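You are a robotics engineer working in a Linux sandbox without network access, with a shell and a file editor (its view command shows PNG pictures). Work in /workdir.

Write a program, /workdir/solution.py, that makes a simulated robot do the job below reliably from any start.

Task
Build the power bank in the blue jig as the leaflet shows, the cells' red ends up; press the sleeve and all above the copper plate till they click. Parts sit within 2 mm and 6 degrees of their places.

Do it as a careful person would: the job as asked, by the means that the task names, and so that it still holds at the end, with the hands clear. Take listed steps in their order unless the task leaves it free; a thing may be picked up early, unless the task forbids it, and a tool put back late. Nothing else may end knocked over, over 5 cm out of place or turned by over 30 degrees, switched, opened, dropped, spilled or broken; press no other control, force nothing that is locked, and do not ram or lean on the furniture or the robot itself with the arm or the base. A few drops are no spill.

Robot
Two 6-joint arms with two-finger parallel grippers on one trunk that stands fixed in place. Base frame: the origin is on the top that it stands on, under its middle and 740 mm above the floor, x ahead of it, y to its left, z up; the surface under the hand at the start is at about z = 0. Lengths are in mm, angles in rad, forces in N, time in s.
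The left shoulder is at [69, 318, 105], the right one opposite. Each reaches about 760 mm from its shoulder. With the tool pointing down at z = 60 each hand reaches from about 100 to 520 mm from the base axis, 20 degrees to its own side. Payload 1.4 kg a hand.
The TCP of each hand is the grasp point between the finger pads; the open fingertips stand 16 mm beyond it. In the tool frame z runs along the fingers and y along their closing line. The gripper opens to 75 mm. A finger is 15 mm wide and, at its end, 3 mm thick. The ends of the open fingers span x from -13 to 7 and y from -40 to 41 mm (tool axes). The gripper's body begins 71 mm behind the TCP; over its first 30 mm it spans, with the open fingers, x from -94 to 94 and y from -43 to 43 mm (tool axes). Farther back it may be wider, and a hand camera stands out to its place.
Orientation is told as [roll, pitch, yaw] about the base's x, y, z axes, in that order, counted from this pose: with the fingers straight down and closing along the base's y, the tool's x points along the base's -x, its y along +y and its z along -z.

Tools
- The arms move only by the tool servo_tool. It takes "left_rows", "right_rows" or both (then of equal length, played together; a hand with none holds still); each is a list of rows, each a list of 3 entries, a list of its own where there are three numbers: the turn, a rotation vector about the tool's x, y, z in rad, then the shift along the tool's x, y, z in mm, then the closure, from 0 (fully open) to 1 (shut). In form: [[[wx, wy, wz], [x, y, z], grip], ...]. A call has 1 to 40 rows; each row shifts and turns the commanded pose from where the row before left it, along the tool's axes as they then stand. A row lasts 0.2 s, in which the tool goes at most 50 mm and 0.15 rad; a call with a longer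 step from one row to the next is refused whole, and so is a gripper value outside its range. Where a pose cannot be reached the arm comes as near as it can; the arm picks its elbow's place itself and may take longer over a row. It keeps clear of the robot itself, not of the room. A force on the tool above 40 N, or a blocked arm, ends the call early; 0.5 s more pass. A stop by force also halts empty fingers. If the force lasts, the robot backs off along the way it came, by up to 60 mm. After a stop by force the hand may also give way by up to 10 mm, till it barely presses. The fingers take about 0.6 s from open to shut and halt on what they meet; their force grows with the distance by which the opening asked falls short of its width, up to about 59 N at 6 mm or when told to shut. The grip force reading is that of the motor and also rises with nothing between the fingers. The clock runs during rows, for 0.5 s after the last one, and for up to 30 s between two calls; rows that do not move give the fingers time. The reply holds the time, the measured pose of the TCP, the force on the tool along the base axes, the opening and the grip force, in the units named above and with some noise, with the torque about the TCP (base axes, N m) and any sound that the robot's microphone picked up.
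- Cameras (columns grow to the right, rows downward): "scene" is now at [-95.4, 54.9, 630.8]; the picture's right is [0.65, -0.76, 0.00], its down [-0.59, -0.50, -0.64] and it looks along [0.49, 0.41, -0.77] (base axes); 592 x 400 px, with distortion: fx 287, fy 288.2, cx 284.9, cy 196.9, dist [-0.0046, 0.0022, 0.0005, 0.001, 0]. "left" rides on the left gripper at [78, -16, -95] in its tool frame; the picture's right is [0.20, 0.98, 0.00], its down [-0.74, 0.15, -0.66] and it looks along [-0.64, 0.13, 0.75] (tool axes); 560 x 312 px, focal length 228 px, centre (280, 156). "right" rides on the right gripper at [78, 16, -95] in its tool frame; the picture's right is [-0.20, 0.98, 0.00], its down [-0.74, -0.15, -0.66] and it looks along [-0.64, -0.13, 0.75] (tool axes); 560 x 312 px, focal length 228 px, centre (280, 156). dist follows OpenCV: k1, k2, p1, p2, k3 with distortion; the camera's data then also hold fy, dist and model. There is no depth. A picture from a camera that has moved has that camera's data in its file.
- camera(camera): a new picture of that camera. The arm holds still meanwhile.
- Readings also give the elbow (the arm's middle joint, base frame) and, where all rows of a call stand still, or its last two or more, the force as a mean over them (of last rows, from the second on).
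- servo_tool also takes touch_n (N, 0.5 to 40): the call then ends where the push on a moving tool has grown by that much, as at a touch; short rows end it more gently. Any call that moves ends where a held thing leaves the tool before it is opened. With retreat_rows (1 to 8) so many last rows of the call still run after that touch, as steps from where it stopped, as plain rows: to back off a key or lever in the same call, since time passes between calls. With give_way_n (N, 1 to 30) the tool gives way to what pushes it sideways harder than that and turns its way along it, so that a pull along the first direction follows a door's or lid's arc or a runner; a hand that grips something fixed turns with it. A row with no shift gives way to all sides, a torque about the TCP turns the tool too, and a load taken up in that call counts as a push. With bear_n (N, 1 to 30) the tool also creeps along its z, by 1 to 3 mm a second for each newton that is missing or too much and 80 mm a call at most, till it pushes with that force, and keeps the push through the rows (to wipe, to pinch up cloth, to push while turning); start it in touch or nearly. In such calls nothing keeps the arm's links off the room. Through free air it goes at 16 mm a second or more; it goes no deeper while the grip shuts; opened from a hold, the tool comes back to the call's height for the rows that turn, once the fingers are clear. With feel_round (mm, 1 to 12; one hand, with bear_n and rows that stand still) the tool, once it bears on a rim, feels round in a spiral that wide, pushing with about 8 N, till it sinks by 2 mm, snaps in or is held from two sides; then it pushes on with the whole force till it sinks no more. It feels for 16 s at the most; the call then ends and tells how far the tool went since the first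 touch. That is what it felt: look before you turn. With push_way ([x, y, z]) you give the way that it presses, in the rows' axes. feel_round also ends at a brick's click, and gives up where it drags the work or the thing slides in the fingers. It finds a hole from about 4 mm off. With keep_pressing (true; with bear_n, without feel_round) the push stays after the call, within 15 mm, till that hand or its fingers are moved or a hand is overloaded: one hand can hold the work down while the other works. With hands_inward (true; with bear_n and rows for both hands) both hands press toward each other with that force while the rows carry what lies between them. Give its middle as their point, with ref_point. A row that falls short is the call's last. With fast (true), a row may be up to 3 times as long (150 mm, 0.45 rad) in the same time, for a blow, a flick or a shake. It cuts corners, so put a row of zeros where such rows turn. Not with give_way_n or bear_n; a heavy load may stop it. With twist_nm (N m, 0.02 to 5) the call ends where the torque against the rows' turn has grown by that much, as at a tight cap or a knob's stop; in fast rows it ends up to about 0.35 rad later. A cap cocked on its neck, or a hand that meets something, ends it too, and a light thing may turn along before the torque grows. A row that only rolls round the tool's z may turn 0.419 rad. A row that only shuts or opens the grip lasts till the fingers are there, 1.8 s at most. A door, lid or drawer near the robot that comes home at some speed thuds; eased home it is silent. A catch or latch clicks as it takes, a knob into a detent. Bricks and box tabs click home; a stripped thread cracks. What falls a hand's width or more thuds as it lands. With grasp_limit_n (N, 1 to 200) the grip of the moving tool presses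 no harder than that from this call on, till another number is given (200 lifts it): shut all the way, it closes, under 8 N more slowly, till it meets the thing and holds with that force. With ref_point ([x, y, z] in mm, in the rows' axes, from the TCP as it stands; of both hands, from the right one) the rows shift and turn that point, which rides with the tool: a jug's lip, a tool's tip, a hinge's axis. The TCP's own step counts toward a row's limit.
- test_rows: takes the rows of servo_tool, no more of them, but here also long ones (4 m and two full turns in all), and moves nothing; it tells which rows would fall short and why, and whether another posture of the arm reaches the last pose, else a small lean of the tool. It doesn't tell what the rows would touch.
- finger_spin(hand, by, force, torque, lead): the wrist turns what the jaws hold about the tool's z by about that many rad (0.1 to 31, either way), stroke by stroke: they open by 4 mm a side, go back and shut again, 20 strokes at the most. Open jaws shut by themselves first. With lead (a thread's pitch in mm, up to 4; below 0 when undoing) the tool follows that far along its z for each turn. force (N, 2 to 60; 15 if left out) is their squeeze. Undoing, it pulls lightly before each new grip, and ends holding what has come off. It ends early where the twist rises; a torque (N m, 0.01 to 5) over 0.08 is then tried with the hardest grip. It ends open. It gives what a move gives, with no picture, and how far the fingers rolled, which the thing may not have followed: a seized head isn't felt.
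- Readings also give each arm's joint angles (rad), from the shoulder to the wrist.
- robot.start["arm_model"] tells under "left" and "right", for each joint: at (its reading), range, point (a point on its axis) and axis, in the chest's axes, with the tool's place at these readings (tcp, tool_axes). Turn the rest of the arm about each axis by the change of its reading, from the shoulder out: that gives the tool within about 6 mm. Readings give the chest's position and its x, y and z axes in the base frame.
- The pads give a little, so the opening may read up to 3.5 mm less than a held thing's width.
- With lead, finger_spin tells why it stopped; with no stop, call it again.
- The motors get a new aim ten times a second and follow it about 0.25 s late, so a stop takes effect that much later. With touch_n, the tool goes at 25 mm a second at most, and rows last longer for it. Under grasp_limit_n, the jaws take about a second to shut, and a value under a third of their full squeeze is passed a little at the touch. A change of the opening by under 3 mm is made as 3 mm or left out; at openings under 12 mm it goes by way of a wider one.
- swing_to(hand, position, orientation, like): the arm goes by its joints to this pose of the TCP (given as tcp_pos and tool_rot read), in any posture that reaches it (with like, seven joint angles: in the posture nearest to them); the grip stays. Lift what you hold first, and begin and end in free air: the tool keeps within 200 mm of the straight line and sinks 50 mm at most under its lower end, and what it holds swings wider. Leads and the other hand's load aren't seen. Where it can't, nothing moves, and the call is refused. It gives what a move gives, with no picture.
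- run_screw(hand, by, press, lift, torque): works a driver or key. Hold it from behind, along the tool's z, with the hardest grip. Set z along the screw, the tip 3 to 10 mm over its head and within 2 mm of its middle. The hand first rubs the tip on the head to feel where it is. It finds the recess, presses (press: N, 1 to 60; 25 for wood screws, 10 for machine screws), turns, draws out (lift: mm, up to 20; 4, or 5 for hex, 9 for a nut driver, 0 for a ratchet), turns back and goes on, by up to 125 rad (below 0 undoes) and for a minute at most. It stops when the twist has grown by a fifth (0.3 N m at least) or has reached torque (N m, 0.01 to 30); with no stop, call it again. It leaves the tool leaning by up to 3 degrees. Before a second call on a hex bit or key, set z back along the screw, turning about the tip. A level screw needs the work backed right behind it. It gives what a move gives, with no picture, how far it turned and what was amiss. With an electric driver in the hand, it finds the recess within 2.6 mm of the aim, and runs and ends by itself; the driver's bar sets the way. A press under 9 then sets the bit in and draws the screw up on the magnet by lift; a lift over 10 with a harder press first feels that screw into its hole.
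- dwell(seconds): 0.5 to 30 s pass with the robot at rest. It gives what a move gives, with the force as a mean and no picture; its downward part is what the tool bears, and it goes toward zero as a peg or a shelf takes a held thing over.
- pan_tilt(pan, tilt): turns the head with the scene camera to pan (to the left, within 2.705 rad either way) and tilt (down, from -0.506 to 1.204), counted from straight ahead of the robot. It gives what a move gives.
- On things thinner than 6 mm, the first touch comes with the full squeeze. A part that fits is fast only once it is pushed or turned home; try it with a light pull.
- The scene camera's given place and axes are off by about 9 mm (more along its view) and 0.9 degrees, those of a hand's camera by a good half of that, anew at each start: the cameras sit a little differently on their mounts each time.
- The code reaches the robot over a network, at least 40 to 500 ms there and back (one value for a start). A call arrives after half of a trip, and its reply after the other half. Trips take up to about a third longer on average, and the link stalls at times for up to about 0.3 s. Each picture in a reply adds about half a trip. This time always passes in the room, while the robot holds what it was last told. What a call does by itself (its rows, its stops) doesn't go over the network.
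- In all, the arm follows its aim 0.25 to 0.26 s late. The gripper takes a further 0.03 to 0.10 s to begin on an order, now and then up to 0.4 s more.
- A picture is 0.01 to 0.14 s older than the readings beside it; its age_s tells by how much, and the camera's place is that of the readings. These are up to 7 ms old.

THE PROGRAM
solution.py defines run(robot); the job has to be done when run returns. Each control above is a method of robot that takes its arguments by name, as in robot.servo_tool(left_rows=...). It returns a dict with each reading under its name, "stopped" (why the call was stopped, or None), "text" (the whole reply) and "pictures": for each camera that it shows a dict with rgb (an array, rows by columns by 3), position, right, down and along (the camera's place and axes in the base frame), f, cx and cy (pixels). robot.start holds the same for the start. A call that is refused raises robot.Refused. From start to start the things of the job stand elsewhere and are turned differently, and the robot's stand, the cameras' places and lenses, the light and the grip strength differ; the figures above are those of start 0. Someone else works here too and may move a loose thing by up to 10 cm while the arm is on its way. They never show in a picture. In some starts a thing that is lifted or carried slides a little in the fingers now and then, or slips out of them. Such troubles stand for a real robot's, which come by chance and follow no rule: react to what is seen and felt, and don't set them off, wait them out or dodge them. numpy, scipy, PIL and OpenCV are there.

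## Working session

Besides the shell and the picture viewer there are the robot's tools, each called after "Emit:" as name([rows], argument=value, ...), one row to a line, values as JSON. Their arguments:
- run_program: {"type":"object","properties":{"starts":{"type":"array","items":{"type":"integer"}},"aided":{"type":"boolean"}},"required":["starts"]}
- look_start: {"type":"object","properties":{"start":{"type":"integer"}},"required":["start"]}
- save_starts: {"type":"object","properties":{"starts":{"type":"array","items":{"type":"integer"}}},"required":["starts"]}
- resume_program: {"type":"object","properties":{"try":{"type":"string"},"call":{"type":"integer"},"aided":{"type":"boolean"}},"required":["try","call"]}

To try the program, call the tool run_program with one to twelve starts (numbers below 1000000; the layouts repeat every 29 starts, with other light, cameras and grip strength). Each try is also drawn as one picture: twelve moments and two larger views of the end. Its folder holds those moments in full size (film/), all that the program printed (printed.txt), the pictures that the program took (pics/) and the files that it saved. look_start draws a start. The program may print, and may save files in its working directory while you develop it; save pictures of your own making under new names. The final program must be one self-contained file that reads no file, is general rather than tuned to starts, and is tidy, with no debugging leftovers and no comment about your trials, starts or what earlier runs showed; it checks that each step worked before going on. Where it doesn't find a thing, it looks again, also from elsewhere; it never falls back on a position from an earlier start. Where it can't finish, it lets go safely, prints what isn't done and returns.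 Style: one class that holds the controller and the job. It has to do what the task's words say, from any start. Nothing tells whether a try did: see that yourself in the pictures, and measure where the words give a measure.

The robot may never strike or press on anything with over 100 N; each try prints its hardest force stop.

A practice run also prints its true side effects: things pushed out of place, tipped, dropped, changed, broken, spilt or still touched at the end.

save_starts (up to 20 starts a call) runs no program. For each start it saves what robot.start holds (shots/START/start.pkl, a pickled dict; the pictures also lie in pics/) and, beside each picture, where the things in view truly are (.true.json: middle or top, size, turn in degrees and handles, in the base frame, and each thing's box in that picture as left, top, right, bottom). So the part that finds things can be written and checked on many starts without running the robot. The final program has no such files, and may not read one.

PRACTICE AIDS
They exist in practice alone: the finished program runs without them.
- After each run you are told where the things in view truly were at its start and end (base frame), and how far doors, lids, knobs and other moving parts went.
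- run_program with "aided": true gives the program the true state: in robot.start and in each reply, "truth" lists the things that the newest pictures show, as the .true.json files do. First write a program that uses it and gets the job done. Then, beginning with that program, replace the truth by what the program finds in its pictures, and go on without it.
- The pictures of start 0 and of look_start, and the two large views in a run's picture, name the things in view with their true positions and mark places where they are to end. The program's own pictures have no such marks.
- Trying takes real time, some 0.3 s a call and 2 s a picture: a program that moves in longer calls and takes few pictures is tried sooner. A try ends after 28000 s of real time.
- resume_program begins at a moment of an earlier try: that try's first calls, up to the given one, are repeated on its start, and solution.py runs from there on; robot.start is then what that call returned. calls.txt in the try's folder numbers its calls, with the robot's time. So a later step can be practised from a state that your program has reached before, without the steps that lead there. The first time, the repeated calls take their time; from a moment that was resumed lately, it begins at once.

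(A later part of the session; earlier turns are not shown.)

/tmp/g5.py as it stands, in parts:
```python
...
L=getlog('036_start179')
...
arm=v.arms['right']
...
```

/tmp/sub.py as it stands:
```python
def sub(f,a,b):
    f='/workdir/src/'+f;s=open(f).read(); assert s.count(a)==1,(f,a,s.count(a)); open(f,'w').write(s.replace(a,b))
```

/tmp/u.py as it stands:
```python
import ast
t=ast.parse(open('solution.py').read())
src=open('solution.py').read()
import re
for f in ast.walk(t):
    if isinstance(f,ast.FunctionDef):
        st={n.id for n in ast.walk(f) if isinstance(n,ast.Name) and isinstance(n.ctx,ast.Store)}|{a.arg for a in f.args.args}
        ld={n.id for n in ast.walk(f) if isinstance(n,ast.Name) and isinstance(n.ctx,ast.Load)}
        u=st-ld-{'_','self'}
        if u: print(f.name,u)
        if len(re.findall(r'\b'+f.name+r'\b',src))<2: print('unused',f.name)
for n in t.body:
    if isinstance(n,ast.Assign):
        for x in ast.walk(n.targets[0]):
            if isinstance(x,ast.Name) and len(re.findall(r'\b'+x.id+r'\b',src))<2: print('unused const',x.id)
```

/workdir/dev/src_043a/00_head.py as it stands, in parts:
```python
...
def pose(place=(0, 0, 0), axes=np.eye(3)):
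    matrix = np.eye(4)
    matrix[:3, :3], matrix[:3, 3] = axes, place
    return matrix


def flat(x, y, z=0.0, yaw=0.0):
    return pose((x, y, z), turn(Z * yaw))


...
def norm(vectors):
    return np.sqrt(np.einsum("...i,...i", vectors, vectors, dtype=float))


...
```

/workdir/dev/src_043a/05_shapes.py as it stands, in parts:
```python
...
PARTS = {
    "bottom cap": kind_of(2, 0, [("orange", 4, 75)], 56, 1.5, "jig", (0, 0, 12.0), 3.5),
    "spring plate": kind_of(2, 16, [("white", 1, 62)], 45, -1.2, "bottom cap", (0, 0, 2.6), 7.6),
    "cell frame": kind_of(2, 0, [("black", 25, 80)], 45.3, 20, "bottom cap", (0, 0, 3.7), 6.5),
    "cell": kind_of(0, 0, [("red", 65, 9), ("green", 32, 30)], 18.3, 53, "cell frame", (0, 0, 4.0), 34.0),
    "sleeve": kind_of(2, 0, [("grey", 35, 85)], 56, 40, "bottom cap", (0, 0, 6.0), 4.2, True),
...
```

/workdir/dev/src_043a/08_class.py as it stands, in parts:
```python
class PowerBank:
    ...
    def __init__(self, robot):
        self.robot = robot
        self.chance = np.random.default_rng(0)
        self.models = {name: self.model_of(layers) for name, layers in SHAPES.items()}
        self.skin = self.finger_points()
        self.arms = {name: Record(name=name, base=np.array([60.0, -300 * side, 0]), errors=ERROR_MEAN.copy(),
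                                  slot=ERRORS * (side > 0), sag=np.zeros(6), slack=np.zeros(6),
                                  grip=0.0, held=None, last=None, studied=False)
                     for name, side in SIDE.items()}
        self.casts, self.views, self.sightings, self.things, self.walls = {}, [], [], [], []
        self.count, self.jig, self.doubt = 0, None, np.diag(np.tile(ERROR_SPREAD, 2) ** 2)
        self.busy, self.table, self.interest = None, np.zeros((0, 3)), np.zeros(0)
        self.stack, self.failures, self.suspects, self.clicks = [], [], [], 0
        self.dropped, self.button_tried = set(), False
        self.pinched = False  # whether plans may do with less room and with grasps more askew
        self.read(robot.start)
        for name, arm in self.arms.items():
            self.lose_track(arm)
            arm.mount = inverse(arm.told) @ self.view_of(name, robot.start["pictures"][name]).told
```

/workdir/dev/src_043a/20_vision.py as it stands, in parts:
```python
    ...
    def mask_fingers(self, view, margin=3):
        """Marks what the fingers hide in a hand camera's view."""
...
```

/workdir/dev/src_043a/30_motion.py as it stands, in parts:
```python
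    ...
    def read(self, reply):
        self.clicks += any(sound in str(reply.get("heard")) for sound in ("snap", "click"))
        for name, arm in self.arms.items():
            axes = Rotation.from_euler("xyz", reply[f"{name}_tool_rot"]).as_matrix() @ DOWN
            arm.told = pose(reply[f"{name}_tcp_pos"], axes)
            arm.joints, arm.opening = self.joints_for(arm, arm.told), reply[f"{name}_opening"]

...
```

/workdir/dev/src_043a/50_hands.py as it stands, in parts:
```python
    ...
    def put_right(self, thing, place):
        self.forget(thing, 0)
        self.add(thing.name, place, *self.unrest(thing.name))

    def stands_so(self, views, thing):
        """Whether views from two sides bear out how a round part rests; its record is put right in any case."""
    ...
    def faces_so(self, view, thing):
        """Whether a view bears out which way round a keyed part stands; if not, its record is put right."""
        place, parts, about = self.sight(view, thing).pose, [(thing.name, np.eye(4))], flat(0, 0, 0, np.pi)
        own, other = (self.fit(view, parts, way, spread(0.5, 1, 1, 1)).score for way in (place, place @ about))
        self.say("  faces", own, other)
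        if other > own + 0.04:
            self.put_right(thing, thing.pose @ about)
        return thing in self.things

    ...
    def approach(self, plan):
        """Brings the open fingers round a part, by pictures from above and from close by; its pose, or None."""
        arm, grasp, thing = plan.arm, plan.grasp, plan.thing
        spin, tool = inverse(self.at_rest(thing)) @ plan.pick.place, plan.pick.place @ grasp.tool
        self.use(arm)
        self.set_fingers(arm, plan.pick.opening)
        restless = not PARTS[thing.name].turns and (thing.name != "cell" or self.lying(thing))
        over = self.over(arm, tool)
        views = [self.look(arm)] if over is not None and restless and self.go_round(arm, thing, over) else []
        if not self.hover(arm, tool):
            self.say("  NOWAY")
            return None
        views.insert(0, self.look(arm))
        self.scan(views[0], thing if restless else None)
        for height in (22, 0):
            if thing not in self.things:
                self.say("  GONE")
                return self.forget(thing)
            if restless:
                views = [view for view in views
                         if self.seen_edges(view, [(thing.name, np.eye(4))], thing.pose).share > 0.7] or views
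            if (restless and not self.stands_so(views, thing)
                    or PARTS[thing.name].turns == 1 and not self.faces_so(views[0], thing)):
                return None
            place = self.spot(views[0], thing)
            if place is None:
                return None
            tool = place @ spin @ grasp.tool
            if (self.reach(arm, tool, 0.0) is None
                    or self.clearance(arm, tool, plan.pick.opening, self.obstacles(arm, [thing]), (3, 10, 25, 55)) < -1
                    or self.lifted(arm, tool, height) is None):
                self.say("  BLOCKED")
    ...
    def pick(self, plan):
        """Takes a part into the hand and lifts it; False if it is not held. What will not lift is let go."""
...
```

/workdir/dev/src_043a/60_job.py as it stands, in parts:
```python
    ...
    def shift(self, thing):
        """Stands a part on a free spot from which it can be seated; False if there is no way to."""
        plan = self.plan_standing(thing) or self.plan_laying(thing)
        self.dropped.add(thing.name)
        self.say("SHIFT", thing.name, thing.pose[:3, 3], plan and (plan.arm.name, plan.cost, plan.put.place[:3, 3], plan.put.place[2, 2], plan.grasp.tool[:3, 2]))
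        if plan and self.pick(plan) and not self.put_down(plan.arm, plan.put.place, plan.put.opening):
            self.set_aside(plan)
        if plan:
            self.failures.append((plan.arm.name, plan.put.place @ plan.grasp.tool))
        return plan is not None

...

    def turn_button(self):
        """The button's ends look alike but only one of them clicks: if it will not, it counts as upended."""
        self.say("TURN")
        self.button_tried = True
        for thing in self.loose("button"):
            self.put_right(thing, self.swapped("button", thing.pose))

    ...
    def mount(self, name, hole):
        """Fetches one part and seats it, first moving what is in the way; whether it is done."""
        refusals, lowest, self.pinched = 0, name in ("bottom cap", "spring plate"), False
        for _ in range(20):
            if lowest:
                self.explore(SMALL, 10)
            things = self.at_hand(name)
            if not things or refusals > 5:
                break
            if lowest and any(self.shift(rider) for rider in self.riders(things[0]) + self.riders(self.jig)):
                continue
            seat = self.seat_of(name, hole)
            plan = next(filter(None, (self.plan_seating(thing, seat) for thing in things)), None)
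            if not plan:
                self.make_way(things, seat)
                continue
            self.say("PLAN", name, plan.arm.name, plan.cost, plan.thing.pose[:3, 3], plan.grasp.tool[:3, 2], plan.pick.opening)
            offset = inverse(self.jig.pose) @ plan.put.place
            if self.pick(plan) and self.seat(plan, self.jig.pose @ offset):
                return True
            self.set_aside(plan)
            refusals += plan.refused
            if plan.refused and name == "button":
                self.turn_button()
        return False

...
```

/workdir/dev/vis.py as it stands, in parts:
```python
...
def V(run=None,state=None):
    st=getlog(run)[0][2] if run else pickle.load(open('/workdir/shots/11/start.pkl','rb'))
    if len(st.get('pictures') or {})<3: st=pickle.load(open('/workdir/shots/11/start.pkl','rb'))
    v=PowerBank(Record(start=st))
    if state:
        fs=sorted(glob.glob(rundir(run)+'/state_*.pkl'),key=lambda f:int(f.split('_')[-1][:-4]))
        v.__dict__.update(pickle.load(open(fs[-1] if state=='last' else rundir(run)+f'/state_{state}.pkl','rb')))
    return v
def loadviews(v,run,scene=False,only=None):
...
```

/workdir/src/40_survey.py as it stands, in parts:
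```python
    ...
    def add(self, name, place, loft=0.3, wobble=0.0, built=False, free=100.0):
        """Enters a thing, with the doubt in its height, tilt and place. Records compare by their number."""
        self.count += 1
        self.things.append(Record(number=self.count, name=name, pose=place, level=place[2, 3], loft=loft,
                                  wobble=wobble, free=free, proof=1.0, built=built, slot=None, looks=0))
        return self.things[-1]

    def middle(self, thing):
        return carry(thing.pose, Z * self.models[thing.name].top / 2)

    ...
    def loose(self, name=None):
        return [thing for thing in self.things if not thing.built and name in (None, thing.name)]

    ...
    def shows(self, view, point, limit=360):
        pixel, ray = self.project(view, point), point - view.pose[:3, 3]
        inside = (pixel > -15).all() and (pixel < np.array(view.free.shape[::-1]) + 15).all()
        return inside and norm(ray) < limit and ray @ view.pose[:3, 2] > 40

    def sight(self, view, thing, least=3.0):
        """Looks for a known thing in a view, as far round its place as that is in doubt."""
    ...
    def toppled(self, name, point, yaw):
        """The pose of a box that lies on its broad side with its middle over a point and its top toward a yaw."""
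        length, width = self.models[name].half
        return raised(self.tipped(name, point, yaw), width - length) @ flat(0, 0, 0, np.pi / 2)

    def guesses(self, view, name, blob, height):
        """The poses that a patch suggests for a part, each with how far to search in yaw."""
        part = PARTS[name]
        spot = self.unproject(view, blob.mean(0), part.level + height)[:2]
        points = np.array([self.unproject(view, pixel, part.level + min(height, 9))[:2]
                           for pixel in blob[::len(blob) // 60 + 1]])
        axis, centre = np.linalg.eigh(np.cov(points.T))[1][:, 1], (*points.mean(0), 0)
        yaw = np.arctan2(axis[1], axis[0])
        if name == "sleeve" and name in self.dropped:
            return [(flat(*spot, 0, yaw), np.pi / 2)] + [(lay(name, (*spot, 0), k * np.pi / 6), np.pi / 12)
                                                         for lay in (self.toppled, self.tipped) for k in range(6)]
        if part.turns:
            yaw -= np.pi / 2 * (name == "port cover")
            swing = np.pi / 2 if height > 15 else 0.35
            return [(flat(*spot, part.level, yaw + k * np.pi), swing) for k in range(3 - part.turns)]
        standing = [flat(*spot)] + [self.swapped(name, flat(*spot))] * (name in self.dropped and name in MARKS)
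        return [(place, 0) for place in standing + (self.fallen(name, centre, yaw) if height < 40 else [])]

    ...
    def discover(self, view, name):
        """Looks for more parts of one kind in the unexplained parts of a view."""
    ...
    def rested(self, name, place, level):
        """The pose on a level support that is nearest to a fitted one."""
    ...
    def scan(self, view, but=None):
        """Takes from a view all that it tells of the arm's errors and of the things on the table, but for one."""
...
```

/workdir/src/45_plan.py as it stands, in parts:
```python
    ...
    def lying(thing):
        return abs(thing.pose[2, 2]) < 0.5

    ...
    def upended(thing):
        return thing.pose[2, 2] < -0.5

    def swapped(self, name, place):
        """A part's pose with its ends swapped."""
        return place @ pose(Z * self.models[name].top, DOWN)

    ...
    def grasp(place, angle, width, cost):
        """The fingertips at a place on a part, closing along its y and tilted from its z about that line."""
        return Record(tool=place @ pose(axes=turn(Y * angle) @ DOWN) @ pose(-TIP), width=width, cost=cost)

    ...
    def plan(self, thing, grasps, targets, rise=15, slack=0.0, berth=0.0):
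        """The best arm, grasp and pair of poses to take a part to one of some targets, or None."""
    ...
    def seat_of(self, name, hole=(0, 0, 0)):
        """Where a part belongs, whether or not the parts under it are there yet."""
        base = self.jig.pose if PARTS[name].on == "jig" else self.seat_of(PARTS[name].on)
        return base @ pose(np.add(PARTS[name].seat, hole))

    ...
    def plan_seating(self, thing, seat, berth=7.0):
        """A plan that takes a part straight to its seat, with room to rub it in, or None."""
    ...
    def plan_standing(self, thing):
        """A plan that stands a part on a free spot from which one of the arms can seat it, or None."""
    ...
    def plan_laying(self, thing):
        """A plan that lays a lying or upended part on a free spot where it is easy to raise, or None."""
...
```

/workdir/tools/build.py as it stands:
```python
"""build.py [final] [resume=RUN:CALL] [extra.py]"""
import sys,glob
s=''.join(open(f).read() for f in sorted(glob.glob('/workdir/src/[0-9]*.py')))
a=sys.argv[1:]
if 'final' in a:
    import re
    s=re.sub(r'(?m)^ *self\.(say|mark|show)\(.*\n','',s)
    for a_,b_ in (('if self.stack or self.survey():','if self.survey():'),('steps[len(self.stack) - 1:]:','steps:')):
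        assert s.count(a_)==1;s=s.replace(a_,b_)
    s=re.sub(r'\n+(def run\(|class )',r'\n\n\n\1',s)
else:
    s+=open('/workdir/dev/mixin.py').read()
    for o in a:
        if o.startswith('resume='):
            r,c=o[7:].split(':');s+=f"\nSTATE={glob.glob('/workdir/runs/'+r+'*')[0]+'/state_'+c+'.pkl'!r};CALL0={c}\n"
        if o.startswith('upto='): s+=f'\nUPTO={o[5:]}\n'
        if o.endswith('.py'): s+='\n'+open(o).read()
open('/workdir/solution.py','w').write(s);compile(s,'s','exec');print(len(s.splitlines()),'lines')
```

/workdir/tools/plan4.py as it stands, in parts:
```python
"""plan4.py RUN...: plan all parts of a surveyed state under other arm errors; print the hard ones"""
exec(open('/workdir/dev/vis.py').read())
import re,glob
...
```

View /workdir/view/a.png

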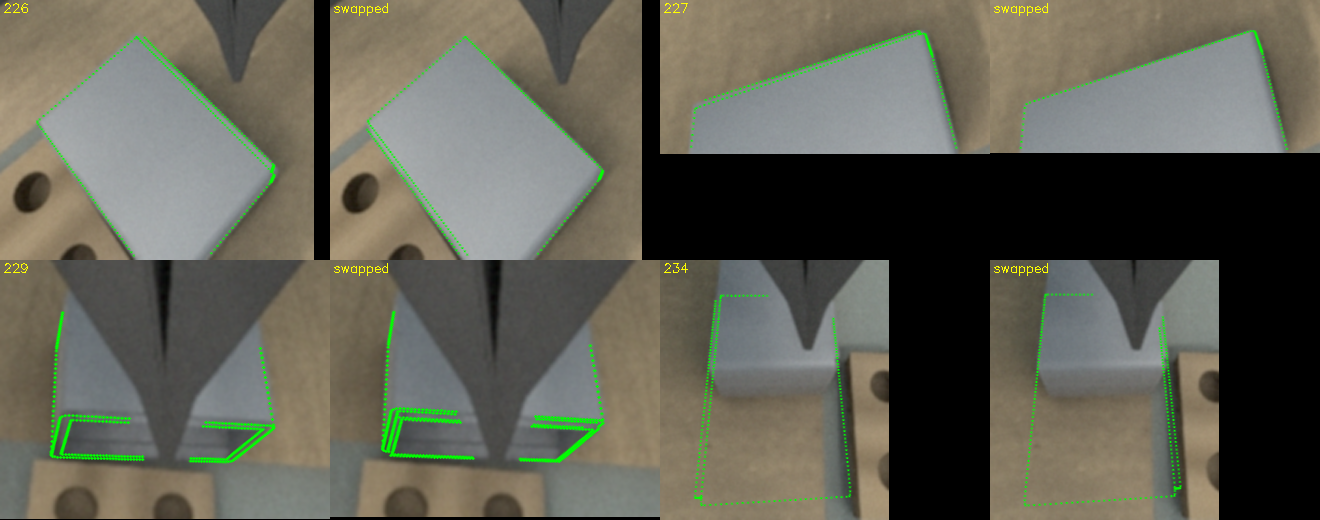

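```bash
cd /workdir && cat > /tmp/e3.py <<'E'
exec(open('/tmp/sub.py').read())
sub('40_survey.py','for lay in (self.toppled, self.tipped) for k in range(6)]','for lay in (self.toppled, self.tipped) for k in range(12)]')
sub('50_hands.py','''        """Whether a view bears out which way round a keyed part stands; if not, its record is put right."""
        place, parts, about = self.sight(view, thing).pose, [(thing.name, np.eye(4))], flat(0, 0, 0, np.pi)
''','''        """Whether a view bears out which way round a keyed part stands or lies; if not, its record is put right."""
        place, parts = self.sight(view, thing).pose, [(thing.name, np.eye(4))]
        about = self.swapped(thing.name, np.eye(4)) if self.lying(thing) else flat(0, 0, 0, np.pi)
''')
sub('50_hands.py','''            if (restless and not self.stands_so(views, thing)
                    or PARTS[thing.name].turns == 1 and not self.faces_so(views[0], thing)):
                return None''','''            if restless and not self.stands_so(views, thing) or keyed and not self.faces_so(views[0], thing):
                return None''')
sub('50_hands.py','''        over = self.over(arm, tool)
        views = [self''','''        keyed = PARTS[thing.name].turns == 1 or thing.name == "sleeve" and self.lying(thing)
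        over = self.over(arm, tool)
        views = [self''')
sub('60_job.py','''        self.dropped.add(thing.name)
        self.say("SHIFT"''','''        self.dropped.add(thing.name)
        if thing.name == "sleeve" and self.lying(thing):
            self.ambiguous.add(thing.name)
        self.say("SHIFT"''')
sub('60_job.py','''    def turn_button(self):
        """The button's ends look alike but only one of them clicks: if it will not, it counts as upended."""
        self.say("TURN")
        self.button_tried = True
        for thing in self.loose("button"):
            self.put_right(thing, self.swapped("button", thing.pose))''','''    def turn_over(self, name):
        """A part whose ends look alike clicks with only one of them: if it will not, it counts as upended."""
        self.say("TURN")
        self.button_tried |= name == "button"
        for thing in self.loose(name):
            self.put_right(thing, self.swapped(name, thing.pose))''')
sub('60_job.py','''            if plan.refused and name == "button":
                self.turn_button()''','''            if plan.refused and name in self.ambiguous:
                self.turn_over(name)''')
sub('08_class.py','''        self.dropped, self.button_tried = set(), False
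''','''        self.dropped, self.button_tried = set(), False
        self.ambiguous = {"button"}  # parts that may be upside down for all that pictures tell
''')
E
python /tmp/e3.py && cat > /tmp/s3.py <<'E'
exec(open('/workdir/dev/vis.py').read())
v=V('042_start227',796)
for w in loadviews(v,'042_start227',only=range(226,230)):
    v.mask_fingers(w);v.scan(w)
s=v.loose('sleeve')[0];print(s.proof,v.middle(s),s.pose[:3,2])
def step(s):
    t0=time.time();a=v.plan_seating(s,v.seat_of('sleeve'));kind='seat'
    if not a: a=v.plan_standing(s);kind='stand'
    if not a: a=v.plan_laying(s);kind='lay'
    if not a: print('none',round(time.time()-t0,1));return None
    print(kind,a.arm.name,round(a.cost,1),'pick z',(a.pick.place@a.grasp.tool)[:3,2],a.pick.opening,'put z',(a.put.place@a.grasp.tool)[:3,2],v.middle(Record(name='sleeve',pose=a.put.place)),a.put.place[2,:3],round(time.time()-t0,1))
    if kind=='seat': return None
    v.things.remove(s);return v.add('sleeve',v.rested('sleeve',a.put.place,0))
def chain(s):
    for _ in range(5):
        s=step(s)
        if not s: break
    for t in v.loose('sleeve'): v.things.remove(t)
chain(s)
for p,y in (((330,430),0.),((330,430),.8),((400,300),2.5),((200,-150),1.5),((420,130),4),((250,470),5.5)):
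    print('==',p,y);chain(v.add('sleeve',v.toppled('sleeve',(*p,0),y)))
print('upended');chain(v.add('sleeve',v.swapped('sleeve',flat(330,430,0,.3))))
E
python /tmp/s3.py
```

```text
0.43340395036980955 [273.78 378.67  28.09] [ 0.05 -1.    0.  ]
lay left 14.4 pick z [-0.45 -0.02 -0.89] 75 put z [ 0.89 -0.   -0.45] [270.   453.75  50.  ] [1. 0. 0.] 2.5
stand left 13.4 pick z [ 0.    0.53 -0.85] 73 put z [ 0.73  0.42 -0.53] [360.   438.75  32.5 ] [0. 0. 1.] 0.8
seat left 5.8 pick z [ 0.12  0.07 -0.99] 73 put z [ 0.   -0.14 -0.99] [261.06  59.36  50.8 ] [0. 0. 1.] 0.1
== (330, 430) 0.0
lay left 11.4 pick z [ 0.    0.71 -0.71] 75 put z [-0.35  0.61 -0.71] [270.   453.75  50.  ] [-1.  0.  0.] 2.7
stand left 15.1 pick z [ 0.58  0.33 -0.74] 73 put z [ 0.64 -0.37 -0.67] [195.   453.75  32.5 ] [0. 0. 1.] 1.0
seat left 6.3 pick z [ 0.12 -0.07 -0.99] 73 put z [ 0.   -0.14 -0.99] [261.06  59.36  50.8 ] [0. 0. 1.] 0.1
== (330, 430) 0.8
lay left 12.0 pick z [ 0.51 -0.49 -0.71] 75 put z [ 0.35  0.61 -0.71] [270.   453.75  50.  ] [1. 0. 0.] 2.8
stand left 13.1 pick z [-0.46  0.26 -0.85] 73 put z [ 0.73  0.42 -0.53] [360.   438.75  32.5 ] [0. 0. 1.] 0.7
seat left 5.8 pick z [ 0.12  0.07 -0.99] 73 put z [ 0.   -0.14 -0.99] [261.06  59.36  50.8 ] [0. 0. 1.] 0.1
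== (400, 300) 2.5
lay left 12.0 pick z [ 0.42  0.57 -0.71] 75 put z [-0.   -0.71 -0.71] [420.   258.75  50.  ] [1. 0. 0.] 2.8
stand left 15.3 pick z [ 0.67  0.   -0.74] 73 put z [ 0.64 -0.37 -0.67] [195.   453.75  32.5 ] [0. 0. 1.] 1.0
seat left 6.3 pick z [ 0.12 -0.07 -0.99] 73 put z [ 0.   -0.14 -0.99] [261.06  59.36  50.8 ] [0. 0. 1.] 0.1
== (200, -150) 1.5
lay right 13.7 pick z [ 0.71 -0.05 -0.71] 75 put z [-0.61  0.35 -0.71] [150.   -71.25  50.  ] [1. 0. 0.] 2.8
lay left 9.9 pick z [ 0. -0. -1.] 73 put z [-0.  0. -1.] [270.   453.75  50.  ] [1. 0. 0.] 2.8
stand left 15.1 pick z [ 0.58  0.33 -0.74] 73 put z [ 0.64 -0.37 -0.67] [195.   453.75  32.5 ] [0. 0. 1.] 1.0
seat left 6.3 pick z [ 0.12 -0.07 -0.99] 73 put z [ 0.   -0.14 -0.99] [261.06  59.36  50.8 ] [0. 0. 1.] 0.1
== (420, 130) 4
lay left 10.9 pick z [ 0.54 -0.46 -0.71] 75 put z [-0.35  0.61 -0.71] [270.   453.75  50.  ] [-1.  0.  0.] 2.5
stand left 15.1 pick z [ 0.58  0.33 -0.74] 73 put z [ 0.64 -0.37 -0.67] [195.   453.75  32.5 ] [0. 0. 1.] 1.0
seat left 6.3 pick z [ 0.12 -0.07 -0.99] 73 put z [ 0.   -0.14 -0.99] [261.06  59.36  50.8 ] [0. 0. 1.] 0.1
== (250, 470) 5.5
lay left 9.7 pick z [ 0.5   0.5  -0.71] 75 put z [-0.35  0.61 -0.71] [270.   453.75  50.  ] [-1.  0.  0.] 2.5
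stand left 15.1 pick z [ 0.58  0.33 -0.74] 73 put z [ 0.64 -0.37 -0.67] [195.   453.75  32.5 ] [0. 0. 1.] 0.9
seat left 6.3 pick z [ 0.12 -0.07 -0.99] 73 put z [ 0.   -0.14 -0.99] [261.06  59.36  50.8 ] [0. 0. 1.] 0.1
upended
lay left 10.7 pick z [ 0.81  0.25 -0.53] 73 put z [ 0.46 -0.26 -0.85] [195.   453.75  50.  ] [1. 0. 0.] 2.0
stand left 12.2 pick z [-0.46  0.26 -0.85] 73 put z [ 0.73  0.42 -0.53] [360.   438.75  32.5 ] [0. 0. 1.] 0.8
seat left 5.8 pick z [ 0.12  0.07 -0.99] 73 put z [ 0.   -0.14 -0.99] [261.06  59.36  50.8 ] [0. 0. 1.] 0.1
```

```bash
cd /workdir && python tools/build.py final && python tools/lint.py; python tools/build.py resume=042_start227:796 upto=12
```

```text
2539 lines
undefined set()
long 0 nodoc ['__init__']
['print("Not done: " + ", ".join(undone) if undone else "The power bank is built."']
2651 lines
```

Emit:
resume_program(try="042_start227", call=796)

```text
start 227: the program ran to its end; ended at 1915 s after 63 calls; force stops 0; side effects: none; picture: runs/043_start227/film.png
truly, at the start (base frame, mm): bottom cap middle [343.0, 81.0, 5.0], turned -90.0 degrees; spring plate middle [292.0, -90.0, 18.0], turned -98.0 degrees; cell frame middle [400.0, 342.0, 38.0], turned -11.0 degrees; round cell middle [525.0, 235.0, 33.0], turned 103.0 degrees; round cell middle [437.0, 263.0, 33.0], turned -119.0 degrees; round cell middle [332.0, 250.0, 33.0], turned 62.0 degrees; round cell middle [169.0, 149.0, 33.0], turned 125.0 degrees; round cell middle [401.0, 147.0, 33.0], turned -42.0 degrees; round cell middle [89.0, 109.0, 33.0], turned -28.0 degrees; round cell middle [165.0, 239.0, 9.0], turned 90.0 degrees; round cell middle [468.0, 191.0, 33.0], turned -155.0 degrees; copper contact plate middle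 [369.0, -101.0, 21.0], turned -98.0 degrees; outer sleeve middle [319.0, 432.0, 33.0], turned 166.0 degrees; charging board middle [446.0, -112.0, 21.0], turned -98.0 degrees; charge indicator middle [51.0, -112.0, 6.0], turned -98.0 degrees; torch module middle [275.0, -159.0, 14.0], turned 160.0 degrees
truly, at the end (base frame, mm): bottom cap middle [260.0, 60.0, 17.0], turned -90.0 degrees; cell frame middle [261.0, 60.0, 54.0], turned -89.0 degrees; round cell middle [250.0, 50.0, 52.0], turned -39.0 degrees; round cell middle [271.0, 50.0, 52.0], turned 138.0 degrees; round cell middle [250.0, 71.0, 52.0], turned -27.0 degrees; round cell middle [271.0, 93.0, 52.0], turned -171.0 degrees; round cell middle [250.0, 93.0, 52.0], turned -30.0 degrees; round cell middle [271.0, 71.0, 52.0], turned -13.0 degrees; round cell middle [251.0, 27.0, 52.0], turned -100.0 degrees; round cell middle [271.0, 28.0, 52.0], turned 57.0 degrees; copper contact plate middle [369.0, -101.0, 21.0], turned -98.0 degrees; outer sleeve middle [260.0, 60.0, 52.0], turned -90.0 degrees; charging board middle [446.0, -112.0, 21.0], turned -98.0 degrees; charge indicator middle [51.0, -112.0, 6.0], turned -98.0 degrees; torch module middle [275.0, -159.0, 14.0], turned 160.0 degrees; button cap middle [148.0, 54.0, 7.0], turned 47.0 degrees
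Not done: copper plate, board, button, torch, indicator, top cap, port cover
```

```bash
cd /workdir; grep -v -E "^  sight (jig|foot|rack|tray|copper|top|board|port|torch|ind|butt)|guess (top|torch|cell|ind|butt)" runs/043_start227/log.txt | cut -c1-170 | head -90
```

```text
CALL0=796
== MARK 796 surveyed cpu 1 wall 0 rss 127
   #799 PIC 1 left
explore left 330.84 ['sleeve'] []
  guess sleeve [(0.58, array([273., 411.,  29.]), -0.0), (0.49, array([276., 347.,  28.]), 0.0)]
  NEW sleeve 196 0.31 [274.05 378.82  28.09] 0.0 []
   #801 PIC 2 left
explore left 243.44 ['sleeve'] [('sleeve', 0.31)]
  sight sleeve 196 0.47 1.0 0.47 0.59 [-0.12 -0.41 -0.23  1.  ]
  guess sleeve [(0.27, array([278., 411.,  30.]), -0.0)]
   #803 PIC 3 left
explore left 208.18 ['sleeve'] [('sleeve', 0.44)]
  sight sleeve 196 0.51 1.0 0.51 0.71 [ 0.25 -0.71 -0.04  1.5 ]
SHIFT sleeve [272.13 411.16  28.34] ('left', np.float64(14.22222169829167), array([285.  , 486.25,  50.  ]), np.float64(6.123233995736766e-17), array([-0.45, -0.89,  0.  
   #806 PIC 4 left
  sight sleeve 196 0.46 1.0 0.46 1.0 [ 0.03 -0.73 -0.27  1.41]
  faces 0.5 0.42
  spot sleeve 0.47 1.0 [-0.    0.08 -0.02 -0.92 -0.18  1.33]
   #808 PIC 5 left
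  faces 0.53 0.4
  spot sleeve 0.51 1.0 [ 0.03  0.09  0.2  -0.84  0.52  1.46]
  land [-0.56  0.44  0.14]
   #811 l n=1 {'grasp_limit_n': 55} pos [275.5, 384.2, 52.9] F [0.1, 0.4, 1.6] op 64.3  
   #814 PIC 6 left
  load sleeve 0.47 205 [-0.38  0.28 -0.14 -0.59  0.05  0.29] wide 0.47 206 [-0.37  0.42 -0.15 -0.64  0.05  0.34]
  put 2.6
SHIFT sleeve [286.52 489.54  50.  ] ('left', np.float64(13.425037653490795), array([360.  , 438.75,   0.  ]), np.float64(1.0), array([ 0.85,  0.  , -0.53]))
   #823 PIC 7 left
  sight sleeve 200 0.61 0.97 0.58 1.0 [-0.14  2.57 -1.92  2.53]
  faces 0.62 0.49
  spot sleeve 0.58 1.0 [ 0.15 -0.21  0.    0.59  0.4   2.15]
  faces 0.62 0.49
  spot sleeve 0.58 1.0 [ 0.15 -0.21  0.    0.59  0.4   2.15]
  land [ 0.84 -0.21 -0.85]
   #826 l n=1 {'grasp_limit_n': 55} pos [288.3, 437.4, 70.1] F [0.2, 0.6, 1.4] op 55.4  
   #829 PIC 8 left
  load sleeve 0.45 114 [ 0.61  0.5   0.03  0.33 -0.13  0.23] wide 0.46 114 [ 0.64  0.91 -0.04  0.5  -0.11  0.48]
  put 1.8
PLAN sleeve left 5.78 [362.12 439.49   0.  ] [ 0.14  0.   -0.99] 73
   #837 PIC 9 left
  sight sleeve 201 0.32 0.99 0.32 0.85 [ 0.07 -1.25 -0.52  1.68]
  spot sleeve 0.32 0.85 [ 0.12 -0.23  0.04  0.52  0.15  1.59]
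  spot sleeve 0.32 0.85 [ 0.12 -0.23  0.04  0.52  0.15  1.59]
  land [0.47 1.07 0.98]
   #840 l n=1 {'grasp_limit_n': 55} pos [356.6, 445.8, 61.6] F [2.4, 0.3, 2.4] op 55.4  
   #843 PIC 10 left
  load sleeve 0.31 609 [ 0.28 -0.35  0.39 -1.13  0.23  0.23] wide 0.31 609 [ 0.15 -0.49  0.42 -1.29  0.26  0.42]
  stack 0.31 476 [ 0.03  0.09  0.12  0.3   1.09 -0.37] 0.3 424 [ 0.08  0.03  0.06 -0.01]
   #845 PIC 11 left
  load sleeve 0.33 599 [-0.59 -0.07  0.14 -0.74  0.19 -0.16] wide 0.33 599 [-0.6  -0.09  0.16 -0.75  0.18 -0.17]
  stack 0.37 916 [ 0.06  0.09  0.18  1.42  1.73 -0.72] 0.38 885 [ 0.07  0.06 -0.02 -0.05]
== MARK 845 aimed sleeve cpu 22 wall 145 rss 143
    touch [-0.12  0.11  0.32  0.46]
    rub 8 [-0.18  1.17 -0.15 -1.15]
    rub 8 [-0.15  1.25 -0.14 -1.25]
    rub 6 [-0.13  0.78 -0.49 -1.52]
    rub 4 [-0.11  0.47 -0.29 -1.59]
  down 0.0 2.61
    press 7 [-1.08 -0.5  -1.16] [1.5, -3.2, 8.7] 0
    press 13 [-1.76 -0.68 -1.77] [0.4, -2.0, 14.3] 0
   #853 l n=3 {} pos [257.7, 44.5, 76.5] F [-1.8, 0.6, 17.8] op 55.4  {'heard': 'snap'}
    press 19 [-2.82 -1.05 -3.32] [-1.8, 0.6, 17.8] 1
   #858 PIC 12 left
  stack 0.37 1029 [ 0.07  0.12 -0.14  0.38  1.21 -0.25] 0.39 965 [ 0.03  0.05  0.01 -0.  ]
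  check 0.33 0.25 522 [-0.33 -0.21 -0.03 -0.09 -0.2   2.74] 0.33
== MARK 858 built sleeve cpu 22 wall 205 rss 143
== MARK 859 end cpu 22 wall 209 rss 143
```

View /workdir/runs/043_start227/film.png

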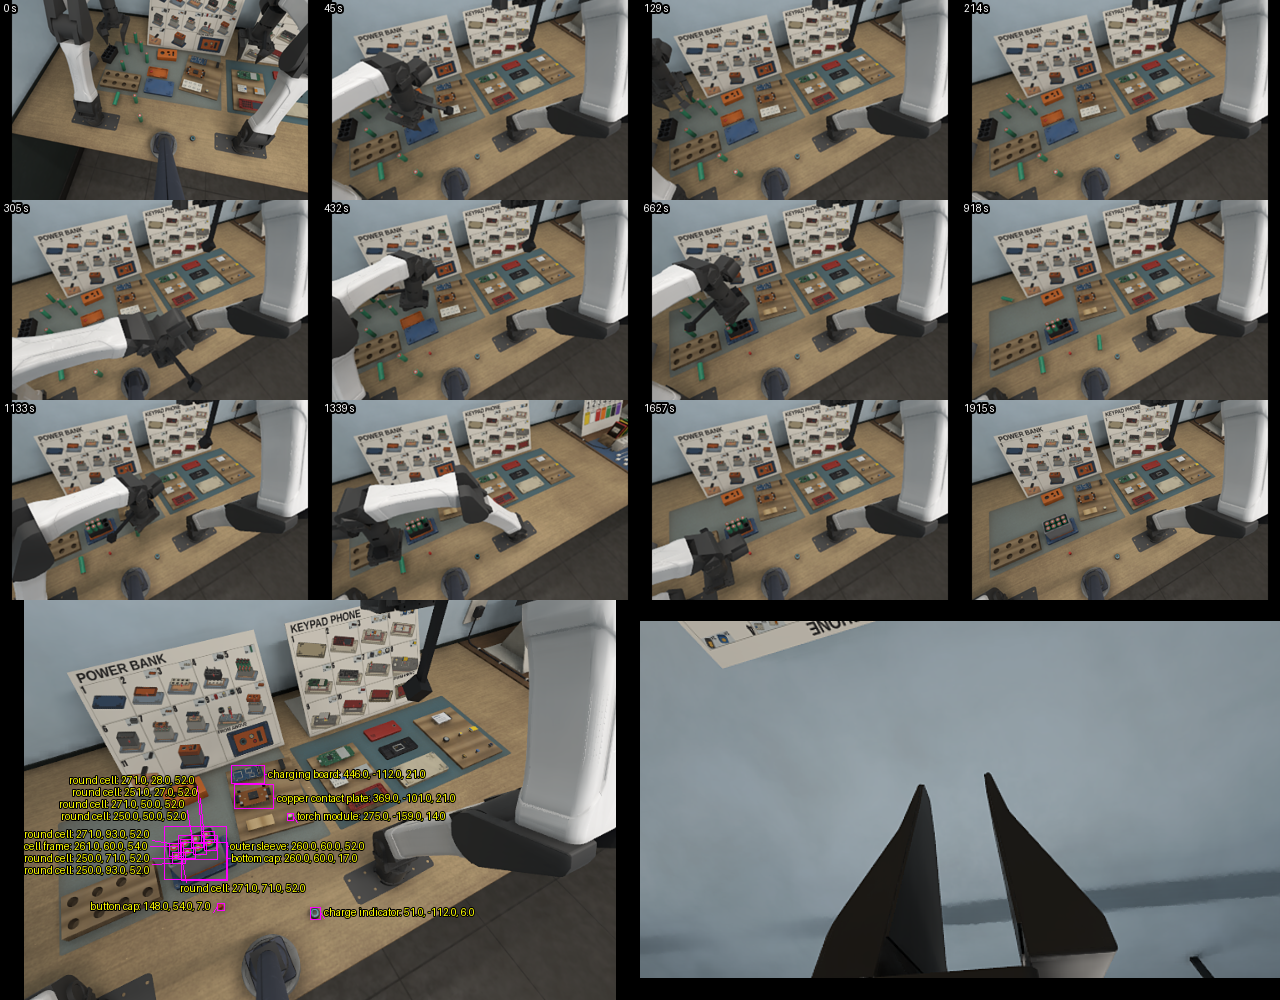

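```bash
cd /workdir && cat > /tmp/s4.py <<'E'
exec(open('/workdir/dev/vis.py').read())
from multiprocessing import Pool
def one(d):
    run=d.split('/')[-1];L=open(d+'/log.txt').read().split('\n')
    i=[k for k,l in enumerate(L) if 'surveyed' in l][0]
    ks=[int(l.split()[2]) for l in L[:i] if ' PIC ' in l]
    v=V(run,L[i].split()[2]);s=v.loose('sleeve')
    if not s: return run,None
    m=v.middle(s[0]);v.things.remove(s[0]);v.dropped.add('sleeve');out=[]
    ws=[w for w in loadviews(v,run,only=ks) if v.shows(w,m,330)]
    for w in ws[:7]:
        v.mask_fingers(w);v.views=[w];v.discover(w,'sleeve')
        out.append([(int(norm(v.middle(t)-m)),int(round(t.pose[2,2])),round(float(t.proof),2)) for t in v.loose('sleeve')])
        for t in v.loose('sleeve'): v.things.remove(t)
    return run,out
with Pool(4) as p:
    for r in p.map(one,sorted(glob.glob('/workdir/runs/04[02]_*'))): print(r)
E
time python /tmp/s4.py
```

```text
('040_start201', [[(1, 1, 0.19)], [(1, 1, 0.22)], [(2, 1, 0.19)], []])
('040_start202', [[(1, 1, 0.16)], [(1, 1, 0.31)], [(0, 1, 0.23)], [], [(1, 1, 0.2)], [(1, 1, 0.1)], [(2, 1, 0.19)]])
('040_start203', [[(0, 1, 0.24)], [(0, 1, 0.21)], [], [(2, 1, 0.15)], [(3, 1, 0.09)], []])
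('040_start204', [[(0, 1, 0.08)], [], [], [(1, 1, 0.32)], [(1, 1, 0.07)]])
('040_start205', [[(1, 1, 0.1)], [(0, 1, 0.22)], [(1, 1, 0.09)], [(1, 1, 0.1)], [(0, 1, 0.14)], [], []])
('040_start206', [[(0, 1, 0.14)], [(1, 1, 0.19)], [], [], []])
('040_start207', [[(0, 1, 0.11)], [(1, 1, 0.26)], [(0, 1, 0.27)], [(1, 1, 0.19)]])
('040_start208', [[(0, 1, 0.09)], [(0, 1, 0.22)], [(2, 1, 0.08)], [(0, 1, 0.06)], [], [(2, 1, 0.08)]])
('040_start209', [[(1, 1, 0.14)], [(0, 1, 0.15)], [(1, 1, 0.05)], [(0, 1, 0.13)], [], [], [(1, 1, 0.03)]])
('040_start210', [[(6, 0, 0.05)], [(0, 1, 0.17)], [(1, 1, 0.21)], [(1, 1, 0.16)], [], [(0, 1, 0.2)], [(1, 1, 0.37)]])
('042_start213', [[(0, 1, 0.09)], [(0, 1, 0.18)], [(2, 1, 0.13)], [(2, 1, 0.16)], [(1, 1, 0.14)], [(1, 1, 0.23)], [(2, 1, 0.09)]])
('042_start221', [[(0, 1, 0.08)], [(0, 1, 0.21)], [], [(0, 1, 0.29)], []])
('042_start222', [[(2, 1, 0.09)], [(1, 1, 0.13)], [(1, 1, 0.15)], [(1, 1, 0.19)], [(18, 0, 0.04)]])
('042_start223', [[(1, 1, 0.1)], [(1, 1, 0.2)], [(2, 1, 0.12)], [(1, 1, 0.22)], [(21, 0, 0.04)], [(0, 1, 0.22)], [(2, 1, 0.19)]])
('042_start224', None)
('042_start225', [[], [(1, 1, 0.2)], [(0, 1, 0.21)], [(2, 1, 0.2)]])
('042_start226', [[(1, 1, 0.14)], [(0, 1, 0.19)], [(2, 1, 0.14)]])
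('042_start227', [[], [], [(1, 1, 0.06)], [], [(0, 1, 0.07)], [(1, 1, 0.03)], []])
('042_start228', [[(2, 1, 0.28)], [(1, 1, 0.29)], [], [(2, 1, 0.16)], [(3, 1, 0.13)]])
('042_start229', [[], [(1, 1, 0.29)]])
real	2m25.749s
user	4m39.228s
sys	0m1.841s
```

```bash
cd /workdir && python tools/build.py final && python tools/lint.py; python /tmp/u.py; cp solution.py dev/final_044.py; rm -rf dev/src_044; cp -r src dev/src_044
```

```text
2539 lines
undefined set()
long 0 nodoc ['__init__']
['print("Not done: " + ", ".join(undone) if undone else "The power bank is built."']
unused run
unused __init__
```

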